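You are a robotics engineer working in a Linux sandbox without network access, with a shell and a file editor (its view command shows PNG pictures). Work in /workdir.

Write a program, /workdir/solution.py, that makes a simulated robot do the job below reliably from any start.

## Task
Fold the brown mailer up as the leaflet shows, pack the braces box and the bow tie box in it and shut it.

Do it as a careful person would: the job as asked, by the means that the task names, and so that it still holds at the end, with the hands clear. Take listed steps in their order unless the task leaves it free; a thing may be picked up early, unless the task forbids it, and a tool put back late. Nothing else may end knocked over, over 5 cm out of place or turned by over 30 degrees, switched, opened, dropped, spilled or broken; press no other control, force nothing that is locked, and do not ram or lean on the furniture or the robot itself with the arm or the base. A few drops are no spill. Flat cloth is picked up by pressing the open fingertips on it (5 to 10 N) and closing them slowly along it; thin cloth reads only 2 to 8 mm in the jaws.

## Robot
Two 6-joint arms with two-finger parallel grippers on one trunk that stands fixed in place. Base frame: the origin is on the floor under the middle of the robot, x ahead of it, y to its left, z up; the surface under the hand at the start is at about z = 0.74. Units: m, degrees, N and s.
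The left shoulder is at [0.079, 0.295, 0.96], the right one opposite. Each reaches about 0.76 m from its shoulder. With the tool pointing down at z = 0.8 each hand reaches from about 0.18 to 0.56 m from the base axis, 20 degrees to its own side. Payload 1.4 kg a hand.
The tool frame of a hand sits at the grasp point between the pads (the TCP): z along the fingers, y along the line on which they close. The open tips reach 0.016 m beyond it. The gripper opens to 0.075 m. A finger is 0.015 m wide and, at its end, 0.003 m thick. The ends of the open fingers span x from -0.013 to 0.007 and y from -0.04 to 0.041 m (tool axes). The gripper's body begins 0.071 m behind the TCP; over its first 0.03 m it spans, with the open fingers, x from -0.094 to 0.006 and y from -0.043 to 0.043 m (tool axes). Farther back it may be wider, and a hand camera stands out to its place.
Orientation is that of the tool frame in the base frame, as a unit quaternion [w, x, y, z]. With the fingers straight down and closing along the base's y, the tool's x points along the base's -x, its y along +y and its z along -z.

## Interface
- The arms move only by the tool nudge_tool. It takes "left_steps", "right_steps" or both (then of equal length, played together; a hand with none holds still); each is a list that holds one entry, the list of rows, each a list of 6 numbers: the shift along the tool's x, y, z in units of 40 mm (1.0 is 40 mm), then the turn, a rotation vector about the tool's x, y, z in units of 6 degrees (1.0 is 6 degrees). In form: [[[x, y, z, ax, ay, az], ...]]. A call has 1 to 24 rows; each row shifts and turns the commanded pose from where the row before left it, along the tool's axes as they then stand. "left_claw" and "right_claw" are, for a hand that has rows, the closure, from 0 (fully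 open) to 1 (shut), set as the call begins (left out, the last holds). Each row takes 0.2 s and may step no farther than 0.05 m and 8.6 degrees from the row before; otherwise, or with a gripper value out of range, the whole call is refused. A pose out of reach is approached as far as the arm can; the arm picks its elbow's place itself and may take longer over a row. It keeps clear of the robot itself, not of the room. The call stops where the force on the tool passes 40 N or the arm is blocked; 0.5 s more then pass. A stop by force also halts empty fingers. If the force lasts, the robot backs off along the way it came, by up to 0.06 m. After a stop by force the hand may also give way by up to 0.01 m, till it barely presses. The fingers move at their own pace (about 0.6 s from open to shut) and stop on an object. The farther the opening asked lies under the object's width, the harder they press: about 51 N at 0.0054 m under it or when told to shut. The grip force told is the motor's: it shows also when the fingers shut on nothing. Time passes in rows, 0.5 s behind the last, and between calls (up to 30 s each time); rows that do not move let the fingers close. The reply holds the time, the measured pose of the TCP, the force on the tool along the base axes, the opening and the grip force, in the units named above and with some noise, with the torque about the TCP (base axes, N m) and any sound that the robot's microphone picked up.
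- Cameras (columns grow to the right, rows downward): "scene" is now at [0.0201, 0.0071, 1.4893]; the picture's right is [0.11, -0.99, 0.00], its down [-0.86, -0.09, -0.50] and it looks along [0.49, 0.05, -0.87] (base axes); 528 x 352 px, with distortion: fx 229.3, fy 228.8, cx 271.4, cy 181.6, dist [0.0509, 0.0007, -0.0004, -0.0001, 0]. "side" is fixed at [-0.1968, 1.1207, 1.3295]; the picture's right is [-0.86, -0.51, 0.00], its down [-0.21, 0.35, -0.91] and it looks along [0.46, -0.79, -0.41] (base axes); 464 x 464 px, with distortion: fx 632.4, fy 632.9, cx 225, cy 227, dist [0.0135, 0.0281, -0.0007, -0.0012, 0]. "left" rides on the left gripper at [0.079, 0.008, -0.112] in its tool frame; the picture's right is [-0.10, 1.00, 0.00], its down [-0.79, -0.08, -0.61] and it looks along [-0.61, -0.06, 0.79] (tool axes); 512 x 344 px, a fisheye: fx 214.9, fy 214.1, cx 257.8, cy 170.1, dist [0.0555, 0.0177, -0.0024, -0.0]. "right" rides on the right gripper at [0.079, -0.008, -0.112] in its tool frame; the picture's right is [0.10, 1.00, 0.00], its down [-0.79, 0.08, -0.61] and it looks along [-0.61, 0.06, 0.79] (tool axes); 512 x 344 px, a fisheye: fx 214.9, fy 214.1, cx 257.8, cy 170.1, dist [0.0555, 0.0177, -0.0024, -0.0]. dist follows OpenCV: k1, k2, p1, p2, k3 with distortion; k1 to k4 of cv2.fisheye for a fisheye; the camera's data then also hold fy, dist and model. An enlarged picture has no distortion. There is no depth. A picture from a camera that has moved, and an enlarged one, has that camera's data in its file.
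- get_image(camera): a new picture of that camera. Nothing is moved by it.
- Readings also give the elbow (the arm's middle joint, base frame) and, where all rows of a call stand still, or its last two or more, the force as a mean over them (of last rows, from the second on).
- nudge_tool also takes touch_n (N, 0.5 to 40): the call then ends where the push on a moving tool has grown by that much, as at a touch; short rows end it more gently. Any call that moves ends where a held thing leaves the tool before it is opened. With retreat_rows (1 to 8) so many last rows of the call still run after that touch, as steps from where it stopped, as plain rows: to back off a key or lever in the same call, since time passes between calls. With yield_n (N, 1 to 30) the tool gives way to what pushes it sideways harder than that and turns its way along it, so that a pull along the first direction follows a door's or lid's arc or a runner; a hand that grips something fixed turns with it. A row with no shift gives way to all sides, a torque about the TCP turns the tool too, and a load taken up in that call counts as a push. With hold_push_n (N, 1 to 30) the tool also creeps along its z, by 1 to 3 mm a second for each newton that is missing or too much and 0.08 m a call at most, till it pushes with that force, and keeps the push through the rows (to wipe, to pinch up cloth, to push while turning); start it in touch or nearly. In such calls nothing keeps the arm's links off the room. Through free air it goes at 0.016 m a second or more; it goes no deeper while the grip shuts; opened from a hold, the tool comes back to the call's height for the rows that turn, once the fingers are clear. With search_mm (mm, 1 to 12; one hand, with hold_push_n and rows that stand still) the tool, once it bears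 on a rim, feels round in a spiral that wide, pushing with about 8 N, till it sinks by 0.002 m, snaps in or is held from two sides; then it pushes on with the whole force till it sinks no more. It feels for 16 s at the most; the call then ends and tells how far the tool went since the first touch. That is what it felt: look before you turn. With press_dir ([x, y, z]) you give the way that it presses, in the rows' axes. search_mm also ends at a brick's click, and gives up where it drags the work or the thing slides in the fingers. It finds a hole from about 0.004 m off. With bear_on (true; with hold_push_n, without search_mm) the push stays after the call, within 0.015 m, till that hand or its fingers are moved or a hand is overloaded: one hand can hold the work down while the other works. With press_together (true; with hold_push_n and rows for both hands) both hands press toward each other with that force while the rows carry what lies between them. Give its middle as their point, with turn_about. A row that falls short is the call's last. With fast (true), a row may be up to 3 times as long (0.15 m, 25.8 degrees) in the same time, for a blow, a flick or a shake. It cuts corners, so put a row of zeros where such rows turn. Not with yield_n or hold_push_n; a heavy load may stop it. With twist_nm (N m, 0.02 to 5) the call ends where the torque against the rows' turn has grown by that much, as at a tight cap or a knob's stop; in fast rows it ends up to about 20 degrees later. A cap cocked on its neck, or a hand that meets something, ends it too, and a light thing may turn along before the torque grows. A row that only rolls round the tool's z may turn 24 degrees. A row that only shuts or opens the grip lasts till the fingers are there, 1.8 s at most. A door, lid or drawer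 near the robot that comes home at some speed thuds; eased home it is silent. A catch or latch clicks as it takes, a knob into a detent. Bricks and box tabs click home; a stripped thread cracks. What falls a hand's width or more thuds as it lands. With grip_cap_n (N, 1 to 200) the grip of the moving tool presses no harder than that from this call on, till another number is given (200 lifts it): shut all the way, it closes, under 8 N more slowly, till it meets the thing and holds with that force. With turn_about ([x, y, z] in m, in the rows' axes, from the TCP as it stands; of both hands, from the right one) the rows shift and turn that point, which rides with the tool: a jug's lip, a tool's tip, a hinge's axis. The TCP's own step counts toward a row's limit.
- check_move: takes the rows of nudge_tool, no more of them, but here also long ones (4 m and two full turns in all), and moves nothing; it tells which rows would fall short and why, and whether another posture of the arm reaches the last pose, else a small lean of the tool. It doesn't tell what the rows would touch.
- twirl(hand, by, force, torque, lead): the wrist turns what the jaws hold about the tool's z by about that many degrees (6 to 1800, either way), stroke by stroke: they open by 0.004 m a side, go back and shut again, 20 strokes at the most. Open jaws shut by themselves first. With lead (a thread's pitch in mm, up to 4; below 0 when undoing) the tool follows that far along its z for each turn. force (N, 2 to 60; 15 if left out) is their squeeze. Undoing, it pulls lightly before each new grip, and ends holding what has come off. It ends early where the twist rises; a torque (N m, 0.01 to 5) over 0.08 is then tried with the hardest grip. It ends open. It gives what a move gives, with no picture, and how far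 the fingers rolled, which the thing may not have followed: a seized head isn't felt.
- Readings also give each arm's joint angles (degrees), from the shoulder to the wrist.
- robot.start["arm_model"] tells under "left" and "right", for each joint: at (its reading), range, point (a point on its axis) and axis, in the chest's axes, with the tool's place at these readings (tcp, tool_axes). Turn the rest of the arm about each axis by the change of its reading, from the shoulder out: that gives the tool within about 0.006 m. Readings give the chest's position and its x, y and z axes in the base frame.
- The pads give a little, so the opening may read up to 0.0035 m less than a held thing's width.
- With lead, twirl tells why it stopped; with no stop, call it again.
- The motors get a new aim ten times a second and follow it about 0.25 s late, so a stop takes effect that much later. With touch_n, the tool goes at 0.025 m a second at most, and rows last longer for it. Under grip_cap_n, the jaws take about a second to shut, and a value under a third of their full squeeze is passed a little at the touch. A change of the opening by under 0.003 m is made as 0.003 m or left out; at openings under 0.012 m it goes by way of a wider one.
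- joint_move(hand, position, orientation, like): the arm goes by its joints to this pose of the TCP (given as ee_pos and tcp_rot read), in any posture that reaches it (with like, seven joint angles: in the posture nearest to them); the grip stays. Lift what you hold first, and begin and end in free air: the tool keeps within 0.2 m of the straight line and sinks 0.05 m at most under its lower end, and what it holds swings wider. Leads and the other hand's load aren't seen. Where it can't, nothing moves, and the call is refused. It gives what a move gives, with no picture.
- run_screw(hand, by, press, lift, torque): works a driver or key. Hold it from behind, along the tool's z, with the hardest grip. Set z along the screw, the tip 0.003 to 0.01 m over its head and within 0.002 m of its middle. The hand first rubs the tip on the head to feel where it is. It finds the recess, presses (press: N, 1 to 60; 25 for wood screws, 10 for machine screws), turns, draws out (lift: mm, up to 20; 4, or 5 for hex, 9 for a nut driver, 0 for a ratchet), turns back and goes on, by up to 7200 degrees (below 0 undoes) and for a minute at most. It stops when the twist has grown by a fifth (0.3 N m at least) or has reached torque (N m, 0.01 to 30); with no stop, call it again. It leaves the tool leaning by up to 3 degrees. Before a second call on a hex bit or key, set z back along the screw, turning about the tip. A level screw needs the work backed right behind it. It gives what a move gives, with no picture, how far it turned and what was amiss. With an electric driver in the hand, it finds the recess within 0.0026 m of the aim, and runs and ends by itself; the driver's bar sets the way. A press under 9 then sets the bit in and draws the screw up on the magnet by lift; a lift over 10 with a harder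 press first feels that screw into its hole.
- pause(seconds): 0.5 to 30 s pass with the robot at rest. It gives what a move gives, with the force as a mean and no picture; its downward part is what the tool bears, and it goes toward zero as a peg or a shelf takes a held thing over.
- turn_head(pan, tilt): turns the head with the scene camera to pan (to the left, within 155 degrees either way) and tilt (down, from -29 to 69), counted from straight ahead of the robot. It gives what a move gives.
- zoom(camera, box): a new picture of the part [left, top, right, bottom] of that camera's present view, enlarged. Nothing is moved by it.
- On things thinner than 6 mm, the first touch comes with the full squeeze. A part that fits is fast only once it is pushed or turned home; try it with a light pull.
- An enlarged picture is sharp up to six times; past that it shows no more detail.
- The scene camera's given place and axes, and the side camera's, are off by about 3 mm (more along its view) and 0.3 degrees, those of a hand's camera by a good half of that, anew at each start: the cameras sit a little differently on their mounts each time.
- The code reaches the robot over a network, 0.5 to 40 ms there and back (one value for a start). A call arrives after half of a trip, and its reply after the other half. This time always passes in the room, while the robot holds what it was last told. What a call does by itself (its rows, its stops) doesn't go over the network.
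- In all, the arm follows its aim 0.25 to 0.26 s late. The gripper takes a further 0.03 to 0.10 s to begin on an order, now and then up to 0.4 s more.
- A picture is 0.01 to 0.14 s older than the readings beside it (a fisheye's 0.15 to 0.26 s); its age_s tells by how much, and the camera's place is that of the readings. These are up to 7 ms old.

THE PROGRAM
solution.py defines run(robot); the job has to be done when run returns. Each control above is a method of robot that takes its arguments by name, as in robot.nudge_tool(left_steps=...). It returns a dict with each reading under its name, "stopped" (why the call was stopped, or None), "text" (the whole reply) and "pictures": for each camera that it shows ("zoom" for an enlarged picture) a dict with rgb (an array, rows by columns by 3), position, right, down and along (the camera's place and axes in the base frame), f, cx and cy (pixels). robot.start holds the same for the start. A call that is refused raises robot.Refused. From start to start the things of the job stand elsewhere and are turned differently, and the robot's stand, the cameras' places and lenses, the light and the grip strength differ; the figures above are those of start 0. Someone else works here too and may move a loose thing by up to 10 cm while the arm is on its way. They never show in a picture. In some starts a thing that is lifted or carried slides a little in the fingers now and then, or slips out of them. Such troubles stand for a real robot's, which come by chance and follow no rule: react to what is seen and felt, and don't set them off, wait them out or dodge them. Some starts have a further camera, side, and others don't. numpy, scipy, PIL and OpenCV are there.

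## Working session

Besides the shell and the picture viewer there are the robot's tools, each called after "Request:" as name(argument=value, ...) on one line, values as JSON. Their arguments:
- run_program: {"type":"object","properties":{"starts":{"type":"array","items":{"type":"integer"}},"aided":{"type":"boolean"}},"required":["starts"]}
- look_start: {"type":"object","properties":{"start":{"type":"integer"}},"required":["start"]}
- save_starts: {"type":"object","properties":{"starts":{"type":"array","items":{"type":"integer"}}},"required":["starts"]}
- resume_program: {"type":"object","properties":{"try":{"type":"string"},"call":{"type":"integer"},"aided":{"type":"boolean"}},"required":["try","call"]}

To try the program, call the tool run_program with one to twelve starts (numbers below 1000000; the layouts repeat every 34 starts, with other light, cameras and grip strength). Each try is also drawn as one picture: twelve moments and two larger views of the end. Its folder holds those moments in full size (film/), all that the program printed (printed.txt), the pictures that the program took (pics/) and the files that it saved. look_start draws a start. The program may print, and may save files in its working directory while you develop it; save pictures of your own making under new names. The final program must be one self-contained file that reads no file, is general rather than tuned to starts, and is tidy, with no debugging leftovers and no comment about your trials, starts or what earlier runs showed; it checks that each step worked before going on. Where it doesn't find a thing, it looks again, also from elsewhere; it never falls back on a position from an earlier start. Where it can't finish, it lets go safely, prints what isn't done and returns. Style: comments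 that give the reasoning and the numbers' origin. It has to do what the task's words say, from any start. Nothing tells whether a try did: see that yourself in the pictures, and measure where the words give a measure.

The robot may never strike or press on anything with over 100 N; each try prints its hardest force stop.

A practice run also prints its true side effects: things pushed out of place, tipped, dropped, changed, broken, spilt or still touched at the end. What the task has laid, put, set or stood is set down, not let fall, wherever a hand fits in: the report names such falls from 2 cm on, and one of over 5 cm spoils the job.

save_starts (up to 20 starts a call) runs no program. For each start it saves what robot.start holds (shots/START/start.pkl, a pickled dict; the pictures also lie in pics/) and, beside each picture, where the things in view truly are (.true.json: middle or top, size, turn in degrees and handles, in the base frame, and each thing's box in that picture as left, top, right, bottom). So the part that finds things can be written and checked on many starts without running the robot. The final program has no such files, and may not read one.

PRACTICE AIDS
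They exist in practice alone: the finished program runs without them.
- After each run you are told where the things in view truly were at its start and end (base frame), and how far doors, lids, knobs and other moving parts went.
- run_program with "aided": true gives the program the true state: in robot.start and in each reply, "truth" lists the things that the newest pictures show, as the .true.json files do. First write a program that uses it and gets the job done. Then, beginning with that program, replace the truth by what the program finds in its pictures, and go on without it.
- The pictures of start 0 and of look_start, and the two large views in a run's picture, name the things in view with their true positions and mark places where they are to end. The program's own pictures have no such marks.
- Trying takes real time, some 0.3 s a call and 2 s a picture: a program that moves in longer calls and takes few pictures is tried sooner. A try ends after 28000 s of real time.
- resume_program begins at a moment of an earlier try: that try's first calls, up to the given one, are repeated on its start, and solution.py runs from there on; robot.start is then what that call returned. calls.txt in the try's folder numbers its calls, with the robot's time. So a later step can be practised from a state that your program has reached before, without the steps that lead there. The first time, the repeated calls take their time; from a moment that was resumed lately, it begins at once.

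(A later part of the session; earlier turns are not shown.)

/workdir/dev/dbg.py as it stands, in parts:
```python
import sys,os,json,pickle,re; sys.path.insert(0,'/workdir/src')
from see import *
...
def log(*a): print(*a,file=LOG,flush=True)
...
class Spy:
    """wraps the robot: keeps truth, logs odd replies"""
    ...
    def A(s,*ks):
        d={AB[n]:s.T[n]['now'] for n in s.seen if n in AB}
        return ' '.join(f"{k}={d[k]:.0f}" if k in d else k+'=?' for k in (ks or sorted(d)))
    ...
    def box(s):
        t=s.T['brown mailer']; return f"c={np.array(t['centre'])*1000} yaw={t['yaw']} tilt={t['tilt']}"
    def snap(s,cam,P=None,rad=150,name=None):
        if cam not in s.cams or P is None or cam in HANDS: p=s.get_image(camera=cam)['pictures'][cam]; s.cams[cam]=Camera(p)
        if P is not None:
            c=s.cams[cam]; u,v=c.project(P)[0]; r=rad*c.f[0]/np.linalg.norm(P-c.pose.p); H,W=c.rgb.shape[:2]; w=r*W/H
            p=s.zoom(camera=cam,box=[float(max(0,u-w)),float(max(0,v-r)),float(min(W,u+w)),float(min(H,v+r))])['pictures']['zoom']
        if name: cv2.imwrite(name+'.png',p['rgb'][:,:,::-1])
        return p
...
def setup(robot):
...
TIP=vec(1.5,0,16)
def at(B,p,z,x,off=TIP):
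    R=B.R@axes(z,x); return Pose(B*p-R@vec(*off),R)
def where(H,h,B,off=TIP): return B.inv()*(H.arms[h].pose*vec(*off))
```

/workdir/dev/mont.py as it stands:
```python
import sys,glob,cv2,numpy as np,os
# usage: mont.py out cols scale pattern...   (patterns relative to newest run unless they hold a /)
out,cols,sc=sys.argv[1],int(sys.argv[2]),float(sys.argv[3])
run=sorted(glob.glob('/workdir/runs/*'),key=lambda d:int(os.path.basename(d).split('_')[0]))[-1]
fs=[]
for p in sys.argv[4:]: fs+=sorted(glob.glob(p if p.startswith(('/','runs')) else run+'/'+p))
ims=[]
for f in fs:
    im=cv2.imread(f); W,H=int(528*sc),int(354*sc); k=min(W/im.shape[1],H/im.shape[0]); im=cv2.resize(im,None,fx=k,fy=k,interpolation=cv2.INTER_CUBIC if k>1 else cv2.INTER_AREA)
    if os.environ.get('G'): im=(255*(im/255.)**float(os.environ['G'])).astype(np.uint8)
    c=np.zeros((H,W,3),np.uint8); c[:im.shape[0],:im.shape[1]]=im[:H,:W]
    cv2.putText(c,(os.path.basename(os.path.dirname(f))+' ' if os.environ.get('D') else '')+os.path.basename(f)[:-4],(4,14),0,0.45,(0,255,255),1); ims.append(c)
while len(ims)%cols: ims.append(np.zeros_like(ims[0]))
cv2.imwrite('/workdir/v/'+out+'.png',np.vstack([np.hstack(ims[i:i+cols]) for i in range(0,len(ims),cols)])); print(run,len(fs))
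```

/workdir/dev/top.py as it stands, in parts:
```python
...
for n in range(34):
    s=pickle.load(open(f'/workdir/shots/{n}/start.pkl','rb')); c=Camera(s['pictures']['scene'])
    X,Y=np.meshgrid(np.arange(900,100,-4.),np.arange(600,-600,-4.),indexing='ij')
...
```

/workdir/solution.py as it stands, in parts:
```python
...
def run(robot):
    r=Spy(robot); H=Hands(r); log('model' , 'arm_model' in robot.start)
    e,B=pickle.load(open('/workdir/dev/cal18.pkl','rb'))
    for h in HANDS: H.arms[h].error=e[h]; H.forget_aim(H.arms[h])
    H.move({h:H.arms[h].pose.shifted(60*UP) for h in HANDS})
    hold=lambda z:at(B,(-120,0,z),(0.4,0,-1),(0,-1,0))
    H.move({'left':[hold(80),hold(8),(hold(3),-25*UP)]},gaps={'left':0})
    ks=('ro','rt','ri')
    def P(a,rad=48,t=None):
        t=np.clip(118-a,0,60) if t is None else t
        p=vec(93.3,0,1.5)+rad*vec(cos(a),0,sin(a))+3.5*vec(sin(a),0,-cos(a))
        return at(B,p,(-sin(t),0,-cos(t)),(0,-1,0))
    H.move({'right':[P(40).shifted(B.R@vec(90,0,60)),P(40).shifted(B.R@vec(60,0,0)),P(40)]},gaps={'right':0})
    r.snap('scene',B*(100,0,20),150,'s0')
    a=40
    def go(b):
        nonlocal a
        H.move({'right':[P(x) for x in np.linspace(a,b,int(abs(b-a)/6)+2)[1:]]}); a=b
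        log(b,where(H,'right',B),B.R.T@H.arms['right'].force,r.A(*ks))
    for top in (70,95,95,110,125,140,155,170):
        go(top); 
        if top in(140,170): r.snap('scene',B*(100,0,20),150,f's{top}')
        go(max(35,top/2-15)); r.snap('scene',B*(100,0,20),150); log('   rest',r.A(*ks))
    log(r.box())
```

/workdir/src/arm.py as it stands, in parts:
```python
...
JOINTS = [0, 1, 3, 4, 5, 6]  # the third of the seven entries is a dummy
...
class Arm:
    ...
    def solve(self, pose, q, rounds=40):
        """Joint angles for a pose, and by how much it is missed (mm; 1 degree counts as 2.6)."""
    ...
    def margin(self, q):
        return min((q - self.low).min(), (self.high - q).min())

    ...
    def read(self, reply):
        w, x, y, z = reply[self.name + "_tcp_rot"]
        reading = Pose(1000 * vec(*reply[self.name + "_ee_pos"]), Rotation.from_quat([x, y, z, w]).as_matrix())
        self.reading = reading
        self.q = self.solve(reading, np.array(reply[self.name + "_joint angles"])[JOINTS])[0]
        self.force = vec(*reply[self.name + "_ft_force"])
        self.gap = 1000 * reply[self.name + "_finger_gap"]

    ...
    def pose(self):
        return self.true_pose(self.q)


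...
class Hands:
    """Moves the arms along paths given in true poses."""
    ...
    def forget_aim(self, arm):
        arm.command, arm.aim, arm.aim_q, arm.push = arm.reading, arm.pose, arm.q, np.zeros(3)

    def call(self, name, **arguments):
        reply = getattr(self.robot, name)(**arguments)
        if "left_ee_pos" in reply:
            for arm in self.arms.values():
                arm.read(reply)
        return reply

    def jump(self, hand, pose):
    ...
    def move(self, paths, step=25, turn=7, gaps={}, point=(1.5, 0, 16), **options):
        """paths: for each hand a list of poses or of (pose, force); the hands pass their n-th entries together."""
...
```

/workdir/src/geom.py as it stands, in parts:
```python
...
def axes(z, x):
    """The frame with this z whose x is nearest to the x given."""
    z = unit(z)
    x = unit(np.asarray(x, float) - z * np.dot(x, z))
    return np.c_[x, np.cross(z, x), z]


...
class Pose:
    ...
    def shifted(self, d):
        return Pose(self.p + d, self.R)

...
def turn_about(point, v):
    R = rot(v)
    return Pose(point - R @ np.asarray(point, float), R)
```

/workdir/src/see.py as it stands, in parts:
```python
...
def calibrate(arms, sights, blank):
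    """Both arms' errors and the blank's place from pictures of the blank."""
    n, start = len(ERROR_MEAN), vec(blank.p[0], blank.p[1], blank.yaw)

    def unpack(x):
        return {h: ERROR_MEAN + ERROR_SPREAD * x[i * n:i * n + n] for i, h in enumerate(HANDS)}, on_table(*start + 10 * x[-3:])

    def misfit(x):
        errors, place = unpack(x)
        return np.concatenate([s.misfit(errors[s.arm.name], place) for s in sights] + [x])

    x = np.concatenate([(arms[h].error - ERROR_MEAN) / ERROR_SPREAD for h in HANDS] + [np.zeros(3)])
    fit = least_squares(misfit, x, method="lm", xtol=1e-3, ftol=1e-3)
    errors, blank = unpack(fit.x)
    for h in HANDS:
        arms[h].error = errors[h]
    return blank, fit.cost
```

```bash
cd /workdir; sed -i 's/return at(B,p,(-sin(t),0,-cos(t)),(0,-1,0))/return at(B,p,(-sin(t),0.35,-cos(t)),(0,-1,0))/; s/np.clip(118-a,0,60)/np.clip(108-a,-20,60)/' solution.py
cat > dev/dry.py <<'E'
"""dry run of solution.py against a perfect kinematic robot (reach check only)"""
import sys,os,pickle,runpy; sys.path.insert(0,'/workdir/src')
from see import *
n=int(sys.argv[1]); d=f'/tmp/dry_start{n}'; os.makedirs(d,exist_ok=True); os.chdir(d)
class Dry:
    Refused=Exception
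    def __init__(s):
        s.start=pickle.load(open(f'/workdir/shots/{n}/start.pkl','rb')); s.A={h:Arm(h,s.start) for h in HANDS}
        import json; T=json.load(open(f'/workdir/shots/{n}/pics/000_scene.true.json')); s.start['truth']=T if isinstance(T,list) else T['things']
        s.state=dict(s.start,stopped=None,text='')
        for a in s.A.values(): a.read(s.start)
    def put(s,h,P,q=None):
        a=s.A[h]; a.q=a.solve(P,a.q if q is None else q)[0]; a.reading=P; x,y,z,w=Rotation.from_matrix(P.R).as_quat()
        s.state.update({h+'_ee_pos':P.p/1000,h+'_tcp_rot':[w,x,y,z],h+'_joint angles':np.insert(a.q,2,0)})
    def joint_move(s,hand,position,orientation,like):
        w,x,y,z=orientation; q=np.array(like)[JOINTS]
        if s.A[hand].margin(q)<0: print('JUMP out of range',hand,q.round())
        s.put(hand,Pose(1000*vec(*position),Rotation.from_quat([x,y,z,w]).as_matrix()),q); return s.state
    def nudge_tool(s,**k):
        for h in HANDS:
            for row in k.get(h+'_steps',[[]])[0]: s.put(h,s.A[h].reading*Pose(40*vec(*row[:3]),rot(6*vec(*row[3:]))))
        return s.state
    def zoom(s,**k): return dict(s.state,pictures={'zoom':s.start['pictures']['scene']})
    def __getattr__(s,name): return lambda **k:s.state
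runpy.run_path('/workdir/solution.py')['run'](Dry()); print('dry ok')
E
python3 dev/dry.py 18 2>&1 | tail -3
```

```text
  File "/workdir/src/arm.py", line 144, in move
    raise Stopped(f"the {h} hand cannot reach there {q[h].round()} {miss:.1f}")
arm.Stopped: the left hand cannot reach there [-29.   6.  83.  90.  90. -29.] 0.0
```

```bash
cd /workdir; python3 - <<'E'
s=open('solution.py').read()
s=s.replace("    H.move({h:H.arms[h].pose.shifted(60*UP) for h in HANDS})","    if 'dry' not in os.getcwd(): H.move({h:H.arms[h].pose.shifted(60*UP) for h in HANDS})")
s=s.replace("    H.move({'left':[hold(80)","    H.jump('left',hold(80)); H.move({'left':[hold(80)")
s=s.replace("    H.move({'right':[P(40).shifted(B.R@vec(90,0,60)),","    H.jump('right',P(40).shifted(B.R@vec(110,0,40))); H.move({'right':[")
open('solution.py','w').write(s)
E
python3 dev/dry.py 18 2>&1 | tail -3
```

```text
dry ok
```

Request:
resume_program(try="026_start18", call=37, aided=true)

```text
start 18: the program ran to its end; ended at 103 s after 33 calls; force stops 0; side effects: wj mailer left side is still touched; picture: runs/028_start18/film.png
truly, at the start (base frame, m): brown mailer middle [0.39, -0.023, 0.741], turned -71.0 degrees; braces box middle [0.448, -0.342, 0.749], turned 10.0 degrees; brown mailer inside top [0.394, -0.022, 0.743], turned -71.0 degrees; bow tie box middle [0.579, 0.23, 0.749], turned -99.0 degrees; brown mailer right front ear middle [0.347, -0.16, 0.741], turned to -0.0 degrees (shut 90.0, open 0.0); brown mailer right outer wall middle [0.431, -0.141, 0.741], turned to -0.0 degrees (shut 90.0, open 0.0); brown mailer right wall top middle [0.442, -0.173, 0.741], turned to 0.0 degrees (shut 90.0, open 0.0); brown mailer right inner wall middle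 [0.452, -0.204, 0.741], turned to 0.0 degrees (shut 90.0, open 0.0); brown mailer front wall middle [0.308, -0.052, 0.741], turned to 0.0 degrees (shut 90.0, open 0.0); brown mailer right back ear middle [0.509, -0.104, 0.741], turned to 0.0 degrees (shut 90.0, open 0.0); brown mailer back wall middle [0.473, 0.005, 0.741], turned to -0.0 degrees (shut 90.0, open 0.0); brown mailer left front ear middle [0.272, 0.057, 0.741], turned to -0.0 degrees (shut 90.0, open 0.0); brown mailer right lid wing middle [0.588, -0.066, 0.741], turned to 0.0 degrees (shut 90.0, open 0.0); brown mailer left outer wall middle [0.35, 0.094, 0.741], turned to -0.0 degrees (shut 90.0, open 0.0); brown mailer lid middle [0.553, 0.033, 0.741], turned to -0.0 degrees (shut 90.0, open 0.0); brown mailer left back ear middle [0.434, 0.113, 0.741], turned to 0.0 degrees (shut 90.0, open 0.0)
truly, at the end (base frame, m): brown mailer middle [0.389, -0.021, 0.741], turned -71.0 degrees; braces box middle [0.447, -0.362, 0.749], turned 8.0 degrees; brown mailer inside top [0.393, -0.02, 0.743], turned -71.0 degrees; bow tie box middle [0.579, 0.23, 0.749], turned -99.0 degrees; brown mailer left outer wall middle [0.35, 0.097, 0.741], turned to -0.1 degrees (shut 90.0, open 0.0); brown mailer right wall top middle [0.424, -0.121, 0.805], turned to 1.4 degrees (shut 90.0, open 0.0); brown mailer left wall top middle [0.339, 0.129, 0.741], turned to 0.8 degrees (shut 90.0, open 0.0); brown mailer right outer wall middle [0.421, -0.115, 0.772], turned to 78.4 degrees (shut 90.0, open 0.0); brown mailer right inner wall middle [0.425, -0.126, 0.838], turned to 1.4 degrees (shut 90.0, open 0.0); brown mailer left inner wall middle [0.328, 0.16, 0.742], turned to -0.0 degrees (shut 90.0, open 0.0);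 brown mailer left back ear middle [0.434, 0.116, 0.742], turned to 0.1 degrees (shut 90.0, open 0.0); brown mailer left front ear middle [0.271, 0.06, 0.742], turned to 0.1 degrees (shut 90.0, open 0.0); brown mailer right front ear middle [0.345, -0.157, 0.742], turned to 0.0 degrees (shut 90.0, open 0.0); brown mailer right back ear middle [0.507, -0.102, 0.742], turned to 0.0 degrees (shut 90.0, open 0.0); brown mailer back wall middle [0.472, 0.007, 0.741], turned to 0.0 degrees (shut 90.0, open 0.0); brown mailer front wall middle [0.307, -0.049, 0.742], turned to 0.0 degrees (shut 90.0, open 0.0)
truly, parts that move: brown mailer right front ear turns from 90 (shut) to 0 (open) degrees: -0 at the start, -0 to -0 on the way, 0 at the end; brown mailer right outer wall turns from 90 (shut) to 0 (open) degrees: -0 at the start, -0 to 140.4 on the way, 78.4 at the end; brown mailer right wall top turns from 90 (shut) to 0 (open) degrees: 0 at the start, -3.7 to 2.6 on the way, 1.4 at the end; brown mailer right inner wall turns from 90 (shut) to 0 (open) degrees: 0 at the start, -3.4 to 2.4 on the way, 1.4 at the end; brown mailer front wall turns from 90 (shut) to 0 (open) degrees: 0 at the start, 0 to 0.1 on the way, 0 at the end; brown mailer right back ear turns from 90 (shut) to 0 (open) degrees: 0 at the start, 0 to 0 on the way, 0 at the end; brown mailer back wall turns from 90 (shut) to 0 (open) degrees: -0 at the start, -0 to -0 on the way, 0 at the end; brown mailer left front ear turns from 90 (shut) to 0 (open) degrees: -0 at the start, -0 to 0.1 on the way, 0.1 at the end
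```

```bash
cd /workdir; dev/L; G=0.7 python3 dev/mont.py m 3 0.9 's*.png'
```

```text
model True
70 [112.5  -0.6  45.8] [2.6 2.4 0.5] ro=68 rt=1 ri=1
35 [134.8   0.1  27.2] [-1.4 -1.6  1.8] ro=44 rt=1 ri=1
   rest ro=44 rt=1 ri=1
95 [91.9 -0.4 50.6] [ 1.2 -1.2  3.6] ro=92 rt=2 ri=2
35 [135.6   0.1  26.4] [-1.9 -1.9  0.7] ro=47 rt=1 ri=1
   rest ro=47 rt=1 ri=1
95 [90.9 -1.1 50.4] [ 2.  -0.4  4.2] ro=93 rt=1 ri=1
35 [134.2   0.6  27.2] [-0.9 -1.9  1.7] ro=48 rt=1 ri=1
   rest ro=48 rt=1 ri=1
110 [80.2  0.3 49.6] [ 0.7 -3.2  2.8] ro=106 rt=3 ri=2
40.0 [133.1   0.4  30.6] [-1.8 -2.5  1.7] ro=52 rt=1 ri=1
   rest ro=52 rt=1 ri=1
125 [68.4  0.4 45. ] [ 1.4 -2.4  2.5] ro=121 rt=3 ri=2
47.5 [129.1   0.6  34.7] [-0.3 -0.4  1.6] ro=59 rt=1 ri=1
   rest ro=59 rt=1 ri=1
140 [58.6  0.4 37.4] [-0.2 -2.8  4.1] ro=135 rt=-4 ri=-3
55.0 [124.8   0.9  38.6] [-0.7 -2.8  2.3] ro=67 rt=0 ri=0
   rest ro=67 rt=0 ri=0
155 [58.3  0.6 29.6] [ 3.8 -1.7  3.6] ro=139 rt=-1 ri=-1
62.5 [118.9  -0.   42.9] [-0.6 -2.2  0.9] ro=74 rt=1 ri=2
   rest ro=74 rt=1 ri=2
170 [61.3  1.7 24.1] [ 4.6 -2.3  9. ] ro=140 rt=-1 ri=-1
70.0 [113.2   0.4  46.5] [-1.1 -1.4  1.2] ro=78 rt=1 ri=1
   rest ro=78 rt=1 ri=1
c=[389. -21. 741.] yaw=-71.0 tilt=0
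/workdir/runs/028_start18 3
```

View /workdir/v/m.png

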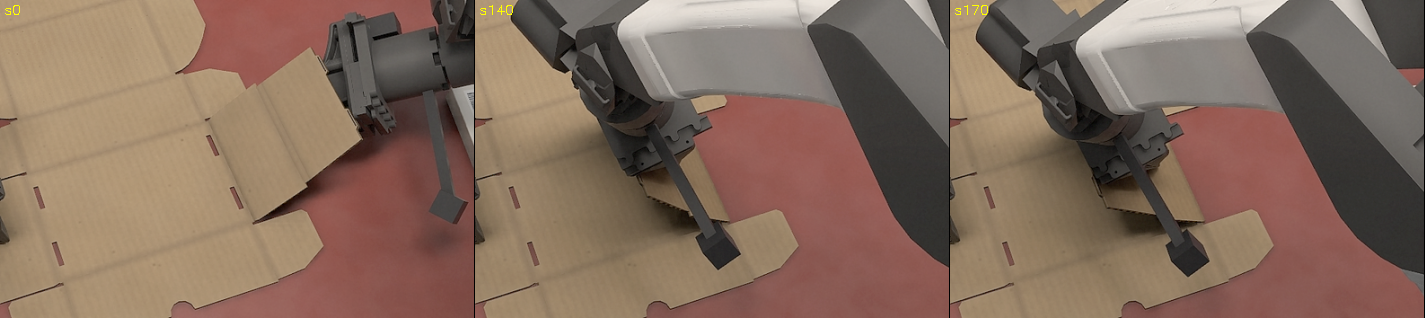

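```bash
cd /workdir; cut -c1-40 runs/028_start18/calls.txt | tail -34 | tr '\n' ';'
```

```text
37 44.3 s zoom;38 45.4 s nudge_tool;39 46.4 s joint_move;40 49.5 s nudge_tool;41 50.8 s joint_move;42 52.5 s nudge_tool;43 52.5 s get_image;44 52.5 s zoom;45 54.3 s nudge_tool;46 56.0 s nudge_tool;47 56.1 s zoom;48 58.8 s nudge_tool;49 61.5 s nudge_tool;50 61.6 s zoom;51 64.3 s nudge_tool;52 67.0 s nudge_tool;53 67.0 s zoom;54 70.2 s nudge_tool;55 73.1 s nudge_tool;56 73.2 s zoom;57 76.7 s nudge_tool;58 80.0 s nudge_tool;59 80.0 s zoom;60 83.8 s nudge_tool;61 83.8 s zoom;62 87.4 s nudge_tool;63 87.4 s zoom;64 91.3 s nudge_tool;65 95.1 s nudge_tool;66 95.1 s zoom;67 99.2 s nudge_tool;68 99.3 s zoom;69 103.2 s nudge_tool;70 103.2 s zoom;
```

```bash
cd /workdir; cat > solution.py <<'E'
import sys; sys.path.insert(0,'/workdir/dev')
from dbg import *
def run(robot):
    r=Spy(robot); H=Hands(r)
    e,B=pickle.load(open('/workdir/dev/cal18.pkl','rb'))
    for h in HANDS: H.arms[h].error=e[h]; H.forget_aim(H.arms[h])
    ks=('ro','rt','ri')
    def P(a,rad=48,t=None):
        t=np.clip(108-a,-20,60) if t is None else t
        p=vec(93.3,0,1.5)+rad*vec(cos(a),0,sin(a))+3.5*vec(sin(a),0,-cos(a))
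        return at(B,p,(-sin(t),0.35,-cos(t)),(0,-1,0))
    a=35
    def go(b):
        nonlocal a
        H.move({'right':[P(x) for x in np.linspace(a,b,int(abs(b-a)/8)+2)[1:]]}); a=b
        return r.A(*ks)
    r.snap('scene',B*(100,0,20),150)
    for top,t,back in ((80,30,35),(95,10,35),(95,30,35),(95,60,40),(143,0,50),(143,5,55),(143,10,60),(143,30,70),(143,60,75),(143,60,80)):
        s=go(top)
        while t>0: H.call('pause',seconds=min(t,30)); t-=30
        s2=r.A(*ks); f=B.R.T@H.arms['right'].force
        log(top,s,'|',s2,f,'rest',go(back))
    H.call('pause',seconds=30); log(r.A(*ks)); H.call('pause',seconds=30); log(r.A(*ks))
E
```

```text
(no output)
```

Request:
resume_program(try="028_start18", call=47, aided=true)

```text
start 18: the program ran to its end; ended at 496 s after 36 calls; force stops 0; side effects: wj mailer left side is still touched; picture: runs/029_start18/film.png
truly, at the start (base frame, m): brown mailer middle [0.39, -0.023, 0.741], turned -71.0 degrees; braces box middle [0.448, -0.342, 0.749], turned 10.0 degrees; brown mailer inside top [0.394, -0.022, 0.743], turned -71.0 degrees; bow tie box middle [0.579, 0.23, 0.749], turned -99.0 degrees; brown mailer right front ear middle [0.347, -0.16, 0.741], turned to -0.0 degrees (shut 90.0, open 0.0); brown mailer right outer wall middle [0.431, -0.141, 0.741], turned to -0.0 degrees (shut 90.0, open 0.0); brown mailer right wall top middle [0.442, -0.173, 0.741], turned to 0.0 degrees (shut 90.0, open 0.0); brown mailer right inner wall middle [0.452, -0.204, 0.741], turned to 0.0 degrees (shut 90.0, open 0.0); brown mailer front wall middle [0.308, -0.052, 0.741], turned to 0.0 degrees (shut 90.0, open 0.0); brown mailer right back ear middle [0.509, -0.104, 0.741],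 turned to 0.0 degrees (shut 90.0, open 0.0); brown mailer back wall middle [0.473, 0.005, 0.741], turned to -0.0 degrees (shut 90.0, open 0.0); brown mailer left front ear middle [0.272, 0.057, 0.741], turned to -0.0 degrees (shut 90.0, open 0.0); brown mailer right lid wing middle [0.588, -0.066, 0.741], turned to 0.0 degrees (shut 90.0, open 0.0); brown mailer left outer wall middle [0.35, 0.094, 0.741], turned to -0.0 degrees (shut 90.0, open 0.0); brown mailer lid middle [0.553, 0.033, 0.741], turned to -0.0 degrees (shut 90.0, open 0.0); brown mailer left back ear middle [0.434, 0.113, 0.741], turned to 0.0 degrees (shut 90.0, open 0.0)
truly, at the end (base frame, m): brown mailer middle [0.39, -0.022, 0.741], turned -71.0 degrees; braces box middle [0.447, -0.362, 0.749], turned 8.0 degrees; brown mailer inside top [0.394, -0.021, 0.743], turned -71.0 degrees; bow tie box middle [0.579, 0.23, 0.749], turned -99.0 degrees; brown mailer right wall top middle [0.423, -0.12, 0.805], turned to 1.4 degrees (shut 90.0, open 0.0); brown mailer left outer wall middle [0.35, 0.095, 0.741], turned to -0.1 degrees (shut 90.0, open 0.0); brown mailer left wall top middle [0.339, 0.127, 0.741], turned to 0.9 degrees (shut 90.0, open 0.0); brown mailer right outer wall middle [0.421, -0.115, 0.772], turned to 81.2 degrees (shut 90.0, open 0.0); brown mailer right inner wall middle [0.424, -0.123, 0.838], turned to 1.4 degrees (shut 90.0, open 0.0); brown mailer left inner wall middle [0.328, 0.159, 0.742], turned to -0.1 degrees (shut 90.0, open 0.0); brown mailer left back ear middle [0.434, 0.114, 0.742], turned to 0.0 degrees (shut 90.0, open 0.0); brown mailer left front ear middle [0.272, 0.059, 0.742], turned to 0.0 degrees (shut 90.0, open 0.0); brown mailer right front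 ear middle [0.346, -0.158, 0.742], turned to -0.0 degrees (shut 90.0, open 0.0); brown mailer right back ear middle [0.508, -0.103, 0.742], turned to -0.0 degrees (shut 90.0, open 0.0); brown mailer front wall middle [0.308, -0.05, 0.742], turned to 0.0 degrees (shut 90.0, open 0.0); brown mailer back wall middle [0.472, 0.006, 0.741], turned to 0.0 degrees (shut 90.0, open 0.0)
truly, parts that move: brown mailer right front ear turns from 90 (shut) to 0 (open) degrees: -0 at the start, -0 to -0 on the way, -0 at the end; brown mailer right outer wall turns from 90 (shut) to 0 (open) degrees: -0 at the start, -0 to 137.6 on the way, 81.2 at the end; brown mailer right wall top turns from 90 (shut) to 0 (open) degrees: 0 at the start, -0.6 to 2.3 on the way, 1.4 at the end; brown mailer right inner wall turns from 90 (shut) to 0 (open) degrees: 0 at the start, -0.7 to 2 on the way, 1.4 at the end; brown mailer front wall turns from 90 (shut) to 0 (open) degrees: 0 at the start, 0 to 0.1 on the way, 0 at the end; brown mailer right back ear turns from 90 (shut) to 0 (open) degrees: 0 at the start, 0 to 0 on the way, -0 at the end; brown mailer back wall turns from 90 (shut) to 0 (open) degrees: -0 at the start, -0 to -0 on the way, 0 at the end; brown mailer left front ear turns from 90 (shut) to 0 (open) degrees: -0 at the start, -0 to -0 on the way, 0 at the end
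```

```bash
cd /workdir; dev/L
```

```text
80 ro=77 rt=2 ri=2 | ro=77 rt=2 ri=2 [1.5 0.5 1.4] rest ro=42 rt=1 ri=1
95 ro=92 rt=2 ri=2 | ro=91 rt=2 ri=2 [ 0.3 -1.4  2. ] rest ro=50 rt=1 ri=1
95 ro=92 rt=2 ri=2 | ro=92 rt=2 ri=2 [ 1.3 -0.4  2.1] rest ro=50 rt=1 ri=1
95 ro=92 rt=2 ri=2 | ro=92 rt=2 ri=2 [1.2 1.  2.2] rest ro=50 rt=1 ri=1
143 ro=137 rt=-1 ri=-1 | ro=137 rt=-1 ri=-1 [ 0.8 -1.4  1.6] rest ro=68 rt=1 ri=1
143 ro=135 rt=-0 ri=0 | ro=135 rt=-0 ri=0 [ 0.8 -0.6  2.5] rest ro=78 rt=1 ri=1
143 ro=136 rt=1 ri=1 | ro=136 rt=1 ri=1 [ 1.7 -1.4  2.2] rest ro=79 rt=1 ri=1
143 ro=136 rt=1 ri=1 | ro=137 rt=1 ri=1 [ 0.6 -0.3  2.5] rest ro=80 rt=1 ri=1
143 ro=136 rt=-1 ri=-0 | ro=138 rt=-0 ri=-0 [ 0.3 -0.4  0.9] rest ro=81 rt=2 ri=2
143 ro=136 rt=0 ri=0 | ro=137 rt=0 ri=0 [0.8 1.  1.3] rest ro=81 rt=2 ri=2
ro=81 rt=1 ri=1
ro=81 rt=1 ri=1
```

```bash
cd /workdir; python3 - <<'E'
s=open('solution.py').read()
i=s.index("    for top,t,back")
s=s[:i]+'''    for f in (5,12,20):
        go(132); n=B.R@vec(-sin(140),0,cos(140))
        H.move({'right':[(P(139),f*n)]}); s=r.A(*ks); H.call('pause',seconds=12); s2=r.A(*ks); F=B.R.T@H.arms['right'].force; w=where(H,'right',B)
        H.move({'right':[P(132)]})
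        log(f,s,'|',s2,F,w,'rest',go(70))
    H.move({'right':H.arms['right'].aim.shifted(B.R@vec(60,0,60)),'left':H.arms['left'].aim.shifted(80*UP)})
'''
open('solution.py','w').write(s)
E
```

```text
(no output)
```

Request:
resume_program(try="028_start18", call=47, aided=true)

```text
start 18: the program ran to its end; ended at 126 s after 18 calls; force stops 0; side effects: none; picture: runs/030_start18/film.png
truly, at the start (base frame, m): brown mailer middle [0.39, -0.023, 0.741], turned -71.0 degrees; braces box middle [0.448, -0.342, 0.749], turned 10.0 degrees; brown mailer inside top [0.394, -0.022, 0.743], turned -71.0 degrees; bow tie box middle [0.579, 0.23, 0.749], turned -99.0 degrees; brown mailer right front ear middle [0.347, -0.16, 0.741], turned to -0.0 degrees (shut 90.0, open 0.0); brown mailer right outer wall middle [0.431, -0.141, 0.741], turned to -0.0 degrees (shut 90.0, open 0.0); brown mailer right wall top middle [0.442, -0.173, 0.741], turned to 0.0 degrees (shut 90.0, open 0.0); brown mailer right inner wall middle [0.452, -0.204, 0.741], turned to 0.0 degrees (shut 90.0, open 0.0); brown mailer front wall middle [0.308, -0.052, 0.741], turned to 0.0 degrees (shut 90.0, open 0.0); brown mailer right back ear middle [0.509, -0.104, 0.741], turned to 0.0 degrees (shut 90.0, open 0.0); brown mailer back wall middle [0.473, 0.005, 0.741], turned to -0.0 degrees (shut 90.0, open 0.0); brown mailer left front ear middle [0.272, 0.057, 0.741], turned to -0.0 degrees (shut 90.0, open 0.0); brown mailer right lid wing middle [0.588, -0.066, 0.741], turned to 0.0 degrees (shut 90.0, open 0.0); brown mailer left outer wall middle [0.35, 0.094, 0.741], turned to -0.0 degrees (shut 90.0, open 0.0); brown mailer lid middle [0.553, 0.033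, 0.741], turned to -0.0 degrees (shut 90.0, open 0.0); brown mailer left back ear middle [0.434, 0.113, 0.741], turned to 0.0 degrees (shut 90.0, open 0.0)
truly, at the end (base frame, m): brown mailer middle [0.387, -0.017, 0.741], turned -72.0 degrees; braces box middle [0.447, -0.362, 0.749], turned 8.0 degrees; brown mailer inside top [0.391, -0.015, 0.743], turned -72.0 degrees; bow tie box middle [0.579, 0.23, 0.749], turned -99.0 degrees; brown mailer left wall top middle [0.338, 0.133, 0.742], turned to 0.8 degrees (shut 90.0, open 0.0); brown mailer left outer wall middle [0.348, 0.101, 0.742], turned to 0.0 degrees (shut 90.0, open 0.0); brown mailer right inner wall middle [0.419, -0.113, 0.839], turned to 1.5 degrees (shut 90.0, open 0.0); brown mailer left inner wall middle [0.327, 0.165, 0.742], turned to -0.0 degrees (shut 90.0, open 0.0); brown mailer right wall top middle [0.419, -0.112, 0.806], turned to 1.5 degrees (shut 90.0, open 0.0); brown mailer left front ear middle [0.27, 0.065, 0.742], turned to 0.0 degrees (shut 90.0, open 0.0); brown mailer left back ear middle [0.432, 0.119, 0.742], turned to 0.0 degrees (shut 90.0, open 0.0); brown mailer right outer wall middle [0.418, -0.108, 0.772], turned to 84.0 degrees (shut 90.0, open 0.0); brown mailer right front ear middle [0.342, -0.153, 0.742], turned to 0.0 degrees (shut 90.0, open 0.0); brown mailer right back ear middle [0.505, -0.099, 0.742], turned to 0.0 degrees (shut 90.0, open 0.0); brown mailer front wall middle [0.305, -0.044, 0.742], turned to 0.0 degrees (shut 90.0, open 0.0); brown mailer back wall middle [0.47, 0.011, 0.741], turned to -0.0 degrees (shut 90.0, open 0.0)
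truly, parts that move: brown mailer right front ear turns from 90 (shut) to 0 (open) degrees: -0 at the start, -0 to -0 on the way, 0 at the end; brown mailer right outer wall turns from 90 (shut) to 0 (open) degrees: -0 at the start, -0 to 142 on the way, 84 at the end; brown mailer right wall top turns from 90 (shut) to 0 (open) degrees: 0 at the start, -1.2 to 1.9 on the way, 1.5 at the end; brown mailer right inner wall turns from 90 (shut) to 0 (open) degrees: 0 at the start, -1.3 to 1.6 on the way, 1.5 at the end; brown mailer front wall turns from 90 (shut) to 0 (open) degrees: 0 at the start, 0 to 0.1 on the way, 0 at the end; brown mailer right back ear turns from 90 (shut) to 0 (open) degrees: 0 at the start, 0 to 0 on the way, 0 at the end; brown mailer back wall turns from 90 (shut) to 0 (open) degrees: -0 at the start, -0 to -0 on the way, -0 at the end; brown mailer left front ear turns from 90 (shut) to 0 (open) degrees: -0 at the start, -0 to -0 on the way, 0 at the end
```

```bash
cd /workdir; dev/L
```

```text
5 ro=139 rt=-1 ri=-1 | ro=140 rt=-1 ri=-1 [0.7 1.1 4.1] [53.7 -0.2 33.4] rest ro=79 rt=1 ri=1
12 ro=141 rt=1 ri=1 | ro=141 rt=1 ri=1 [ 6.5 -2.   6.9] [51.  -0.5 31.8] rest ro=82 rt=1 ri=1
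20 ro=142 rt=1 ri=1 | ro=142 rt=1 ri=1 [ 9.1  1.6 14. ] [48.2 -0.3 30.8] rest ro=84 rt=2 ri=2
```

```bash
cd /workdir; python3 - <<'E'
import json
for n in range(34):
    T=json.load(open(f'shots/{n}/pics/000_scene.true.json')); T=T if isinstance(T,list) else T['things']
    d={t['name']:t for t in T}
    f=lambda k:(f"({d[k]['centre'][0]*1000:.0f},{d[k]['centre'][1]*1000:.0f},{d[k]['yaw']:.0f})" if k in d else '-')
    print(n,f('brown mailer'),f('braces box'),f('bow tie box'),end=' | ' if n%2==0 else '\n')
E
cat > solution.py <<'E'
import sys; sys.path.insert(0,'/workdir/dev')
from dbg import *
def run(robot):
    r,H,B=setup(robot)
    H.call('turn_head',pan=0,tilt=60)
    hold=lambda z:at(B,(0,40,z),(0,-0.4,-1),(-1,0,0))
    H.jump('left',hold(80)); H.move({'left':[hold(8)]},gaps={'left':0})
    H.move({'left':(hold(3),-20*UP)})
    E=B*Pose((0,-116.8,0),rot((0,0,-90)))
    F=lambda fx,fz:E.R@vec(-fx,0,fz)
    g=54; r.snap('scene',E.p,150)
    R0=axes((0,0,-1),(-1,0,0)); s=np.sign(R0[1,1]); o1=vec(7,s*(g/2+1),16)
    def L(x,z,t=0,roll=0,yaw=0,y=28,o=o1):
        R=E.R@rot((0,0,yaw))@rot((0,t,0))@rot((roll,0,0))@R0; return Pose(E*(x,y,z)-R@o,R)
    mv=lambda *w,o=o1,**k:H.move({'right':list(w)},point=o,**k)
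    H.jump('right',L(10,60)); mv(L(8,20),gaps={'right':g})
    for t,fx,yaw,roll in [(0,3,6,-3),(-4,3,6,-3),(-8,3,6,-3),(-14,3,6,-3),(4,3,6,-3),(-4,2,6,-3),(-4,5,6,-3),(-4,8,6,-3),(-8,5,6,-3),(0,5,6,-3),(-4,4,25,-3),(-4,4,-0,0),(-14,6,6,-3),(-20,6,6,-3)]:
        k=dict(t=t,roll=roll,yaw=yaw)
        mv(L(6,12,**k),L(5,4,**k))
        mv((L(3,0,**k),F(0,-3)),(L(0,0,**k),F(fx,-3)),(L(0,0,**k),F(fx,-3)),step=3); w0=where(H,'right',E,o1); a0=r.a('F')
        mv((L(0,0,**k),F(fx,0)),(L(0,6,**k),F(fx,0)),step=1.5); a1=r.a('F'); w1=where(H,'right',E,o1)
        mv((L(-1,12,**k),F(fx,0)),step=1.5); a2=r.a('F'); w2=where(H,'right',E,o1)
        log(t,fx,yaw,roll,w0[::2],a0,w1[::2],a1,w2[::2],a2,E.R.T@H.arms['right'].force)
        mv(L(8,14,**k),L(8,24,**k),L(-10,24),(L(-10,3),F(0,-3)),L(-10,20),L(6,20,**k))
    log(r.box())
E
python3 dev/dry.py 7 2>&1 | tail -3
```

```text
0 (463,97,-152) (426,-341,78) (434,474,112) | 1 (502,-87,58) (561,-458,61) (417,412,-70)
2 (448,-141,-82) (497,-549,-20) (565,263,-151) | 3 (405,4,-142) (326,-359,177) (437,364,86)
4 (361,25,42) (407,-316,21) (456,374,10) | 5 (463,-55,-26) (505,-284,-154) (333,187,12)
6 (435,-64,1) (558,-385,-9) (379,285,174) | 7 (461,136,-14) (438,-329,-13) (294,397,35)
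8 (460,67,-107) (400,-363,-58) (381,378,-68) | 9 (349,31,38) (332,-346,-149) (368,365,-71)
10 (464,6,-58) (470,-401,28) (655,305,65) | 11 (467,75,-153) (446,-346,-72) (563,375,107)
12 (405,40,-155) (371,-371,172) (373,372,50) | 13 (411,33,-51) (394,-361,109) (447,335,75)
14 (467,-60,-78) (462,-351,73) (512,343,11) | 15 (519,-137,28) (564,-394,14) (505,376,108)
16 (395,29,-44) (380,-296,103) (487,408,73) | 17 (453,70,-151) (453,-288,-117) (425,322,155)
18 (390,-23,-71) (448,-342,10) (579,230,-99) | 19 (353,96,38) (460,-170,164) (495,344,132)
20 (427,84,-65) (435,-225,-173) (479,365,11) | 21 (439,-86,-85) (559,-339,-162) (437,261,67)
22 (406,-64,33) (365,-403,-88) (398,392,108) | 23 (317,29,-60) (439,-297,148) (420,385,136)
24 (359,16,-64) (310,-264,125) (415,281,70) | 25 (412,-33,-60) (482,-405,30) (352,284,-55)
26 (415,90,-143) (403,-347,-105) (384,373,151) | 27 (444,-98,-143) (353,-501,-168) (364,126,-154)
28 (462,-128,-37) (458,-461,-90) (357,131,-82) | 29 (490,-205,38) (405,-464,-39) (497,140,-120)
30 (419,64,-123) (486,-277,100) (347,428,-67) | 31 (484,-1,48) (537,-365,27) (558,281,30)
32 (472,26,-132) (518,-405,131) (622,286,-94) | 33 (350,-66,-94) (349,-449,81) (418,261,-157)
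  File "/workdir/src/arm.py", line 144, in move
    raise Stopped(f"the {h} hand cannot reach there {q[h].round()} {miss:.1f}")
arm.Stopped: the right hand cannot reach there [ 35.  47.  80.  53.  90. 128.] 30.7
```

```bash
cd /workdir; python3 dev/dry.py 6 2>&1 | tail -3; rm -f dev/cal6.pkl dev/cal7.pkl; ls dev/*.pkl
```

```text
dry ok
dev/cal18.pkl
dev/pnp.pkl
```

Request:
run_program(starts=[6], aided=true)

```text
start 6: the program ran to its end; ended at 164 s after 132 calls; force stops 0; side effects: wj mailer is still touched; picture: runs/031_start6/film.png
truly, at the start (base frame, m): brown mailer middle [0.435, -0.064, 0.741], turned 1.0 degrees; braces box middle [0.558, -0.385, 0.749], turned -9.0 degrees; brown mailer inside top [0.435, -0.06, 0.743], turned 1.0 degrees; bow tie box middle [0.379, 0.285, 0.749], turned 174.0 degrees; brown mailer left back ear middle [0.318, 0.019, 0.741], turned to 0.0 degrees (shut 90.0, open 0.0); brown mailer left lid wing middle [0.326, 0.107, 0.741], turned to 0.0 degrees (shut 90.0, open 0.0); brown mailer left wall top middle [0.277, -0.068, 0.741], turned to -0.0 degrees (shut 90.0, open 0.0); brown mailer left inner wall middle [0.244, -0.068, 0.741], turned to -0.0 degrees (shut 90.0, open 0.0); brown mailer left outer wall middle [0.311, -0.067, 0.741], turned to -0.0 degrees (shut 90.0, open 0.0); brown mailer back wall middle [0.432, 0.024, 0.741], turned to -0.0 degrees (shut 90.0, open 0.0); brown mailer lid middle [0.43, 0.109, 0.741], turned to -0.0 degrees (shut 90.0, open 0.0); brown mailer tuck flap middle [0.428, 0.191, 0.741], turned to -0.0 degrees (shut 90.0, open 0.0); brown mailer left front ear middle [0.322, -0.152, 0.741], turned to -0.0 degrees (shut 90.0, open 0.0); brown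 mailer front wall middle [0.437, -0.15, 0.741], turned to 0.0 degrees (shut 90.0, open 0.0); brown mailer right lid wing middle [0.535, 0.112, 0.741], turned to 0.0 degrees (shut 90.0, open 0.0); brown mailer right back ear middle [0.547, 0.025, 0.741], turned to 0.0 degrees (shut 90.0, open 0.0)
truly, at the end (base frame, m): brown mailer middle [0.435, -0.063, 0.741], turned 2.0 degrees; braces box middle [0.558, -0.385, 0.749], turned -9.0 degrees; brown mailer inside top [0.435, -0.059, 0.743], turned 2.0 degrees; bow tie box middle [0.379, 0.285, 0.749], turned 174.0 degrees; brown mailer back wall middle [0.432, 0.024, 0.741], turned to 0.0 degrees (shut 90.0, open 0.0); brown mailer front wall middle [0.437, -0.15, 0.742], turned to -0.0 degrees (shut 90.0, open 0.0); brown mailer left back ear middle [0.318, 0.019, 0.742], turned to 0.0 degrees (shut 90.0, open 0.0); brown mailer right back ear middle [0.547, 0.026, 0.742], turned to 0.0 degrees (shut 90.0, open 0.0); brown mailer lid middle [0.43, 0.109, 0.742], turned to 0.1 degrees (shut 90.0, open 0.0); brown mailer left front ear middle [0.322, -0.152, 0.742], turned to -0.0 degrees (shut 90.0, open 0.0); brown mailer right front ear middle [0.552, -0.146, 0.742], turned to 0.0 degrees (shut 90.0, open 0.0); brown mailer left outer wall middle [0.311, -0.067, 0.742], turned to 0.0 degrees (shut 90.0, open 0.0); brown mailer right outer wall middle [0.559, -0.06, 0.742], turned to 0.1 degrees (shut 90.0, open 0.0); brown mailer left lid wing middle [0.326, 0.107, 0.742], turned to -0.0 degrees (shut 90.0, open 0.0); brown mailer right lid wing middle [0.534, 0.113, 0.742], turned to -0.0 degrees (shut 90.0, open 0.0); brown mailer left wall top middle [0.277, -0.068, 0.742], turned to -0.0 degrees (shut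 90.0, open 0.0)
truly, parts that move: brown mailer left back ear turns from 90 (shut) to 0 (open) degrees: 0 at the start, 0 to 0 on the way, 0 at the end; brown mailer left lid wing turns from 90 (shut) to 0 (open) degrees: 0 at the start, 0 to 0 on the way, -0 at the end; brown mailer left wall top turns from 90 (shut) to 0 (open) degrees: -0 at the start, -0 to -0 on the way, -0 at the end; brown mailer left inner wall turns from 90 (shut) to 0 (open) degrees: -0 at the start, -0 to -0 on the way, -0 at the end; brown mailer left outer wall turns from 90 (shut) to 0 (open) degrees: -0 at the start, -0 to 0.1 on the way, 0 at the end; brown mailer back wall turns from 90 (shut) to 0 (open) degrees: -0 at the start, -0 to 1.5 on the way, 0 at the end; brown mailer lid turns from 90 (shut) to 0 (open) degrees: -0 at the start, -0 to 0.1 on the way, 0.1 at the end; brown mailer tuck flap turns from 90 (shut) to 0 (open) degrees: -0 at the start, -0 to -0 on the way, -0 at the end
```

```bash
cd /workdir; dev/L
```

```text
cal 16 60.841517242846265 [429.6 -64.5 740. ] 1.0184782013818396
0 3 6 -3 [-0.9 -0.4] -0.0 [-1.3  3.5] 2.4 [-8.2 13. ] 1.0 [ 0.1  1.9 -0.9]
-4 3 6 -3 [-1.1 -1.3] 0.7 [-1.3  4.1] 3.8 [-8.7 12.6] 0.8 [-0.5  1.9 -1.2]
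-8 3 6 -3 [-1.2 -0.6] 0.4 [-1.6  3.7] 3.5 [-2.   9.9] 5.5 [ 1.9  1.9 -2.5]
-14 3 6 -3 [-1.5 -0.3] -0.0 [-9.4  5. ] -0.0 [-10.7  10.8] -0.0 [-0.4 -0.7 -1.2]
4 3 6 -3 [-0.8 -0.9] -0.0 [-1.5  3.8] 2.8 [-8.2 13.3] 0.9 [-0.1  3.  -1.9]
-4 2 6 -3 [-1.   0.1] 0.5 [-4.   5.4] 1.3 [-5.9 11.1] 1.3 [ 1.2 -0.1 -1.3]
-4 5 6 -3 [-1.8  0.2] 0.7 [-2.3  3.9] 3.4 [-2.9 10.7] 5.8 [ 4.8 -0.8 -2.8]
-4 8 6 -3 [-3.  0.] -0.0 [-3.3  5.7] 4.2 [-4.4 10.6] 6.6 [ 7.1  0.4 -2. ]
-8 5 6 -3 [-2.2 -0.2] -0.0 [-14.6   8.7] 1.0 [-15.7  14.8] 1.0 [-1.2  1.5  0.1]
0 5 6 -3 [-2.2  0.1] 0.4 [-2.5  4.6] 3.6 [-14.2  14.6] 0.6 [ 0.6  1.1 -1.4]
-4 4 25 -3 [-1.7  0.7] 0.6 [-9.1  6.9] 1.2 [-10.7  13.7] 1.2 [ 0.4  0.3 -1.1]
-4 4 0 0 [-2.3 -0.1] 0.3 [-9.7  6. ] 1.3 [-12.1  13. ] 1.3 [ 0.1  0.3 -0.8]
-14 6 6 -3 [-16.7   1.8] -0.0 [-20.    7.1] -0.0 [-20.9  12.3] -0.0 [ 0.6  0.3 -0.4]
-20 6 6 -3 [-12.8   0.9] -0.0 [-18.    5.1] -0.0 [-19.5  11.2] -0.0 [ 0.2 -0.  -1.3]
c=[435. -63. 741.] yaw=2.0 tilt=0
```

```bash
cd /workdir; cat > solution.py <<'E'
import sys; sys.path.insert(0,'/workdir/dev')
from dbg import *
def run(robot):
    r,H,B=setup(robot)
    H.call('turn_head',pan=0,tilt=60)
    hold=lambda z:at(B,(0,85,z),(0,-0.6,-1),(-1,0,0))
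    H.jump('left',hold(80)); H.move({'left':[hold(8)]},gaps={'left':0})
    H.move({'left':(hold(3),-22*UP)})
    E=B*Pose((0,-116.8,0),rot((0,0,-90)))
    r.snap('scene',E.p,150)
    R0=axes((0,0,-1),(0,-1,0)); s=np.sign(R0[0,1])
    def L(x,z,t,o,a=0,fx=0,fz=0):
        R=E.R@rot((0,t,0))@R0; P=Pose(E*(x,30,z)-R@o,R); T=turn_about(E*(-60.3,0,1.5),E.R@vec(0,-a,0))
        return T*P,T.R@E.R@vec(-fx,0,fz)
    H.jump('right',L(10,60,0,TIP)[0])
    for kind,t,fx,top in [('pad',4,3,16),('pad',4,6,16),('pad',8,5,16),('pad',14,5,16),('back',0,3,16),('back',0,6,16),('back',6,5,16),('back',12,5,16),('back',-6,5,16),('back',20,5,16),('back',30,5,16),('pad',5,8,40)]:
        o=vec(1.5,s*37.5,16) if kind=='pad' else vec(1.5,-s*2,16)
        mv=lambda *w,**k:H.move({'right':list(w)},point=o,**k)
        mv(L(6,25,t,o),gaps={'right':75 if kind=='pad' else 0}); mv(L(6,12,t,o),L(5,4,t,o))
        mv(L(3,0,t,o,0,0,-3),L(0,0,t,o,0,fx,-3),L(0,0,t,o,0,fx,-3),step=3); out=[where(H,'right',E,o)[::2]]
        last=0
        for a in list(range(6,top,5))+[top]:
            try: mv(L(0,0,t,o,last,fx),L(0,0,t,o,a,fx),step=1.5)
            except Stopped as e: out.append(str(e)); break
            last=a; out+=[r.a('F')]
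            if r.a('F')<2: break
        log(kind,t,fx,*out,where(H,'right',E,o)[::2],E.R.T@H.arms['right'].force,H.arms['right'].q.round())
        if top>20: r.snap('scene',E.p,120,'s0'); H.call('pause',seconds=6); log(r.a('F')); mv(L(10,0,t,o,last)); mv(L(20,30,t,o)); r.snap('scene',E.p,120,'s1'); log('rest',r.a('F')); break
        mv(L(8,0,t,o,last),L(8,28,t,o)); mv(L(-10,24,8,o),L(-10,3,8,o,0,0,-3),L(-10,20,8,o))
    log(r.box())
E
python3 dev/dry.py 6 2>&1 | tail -3
```

```text
dry ok
```

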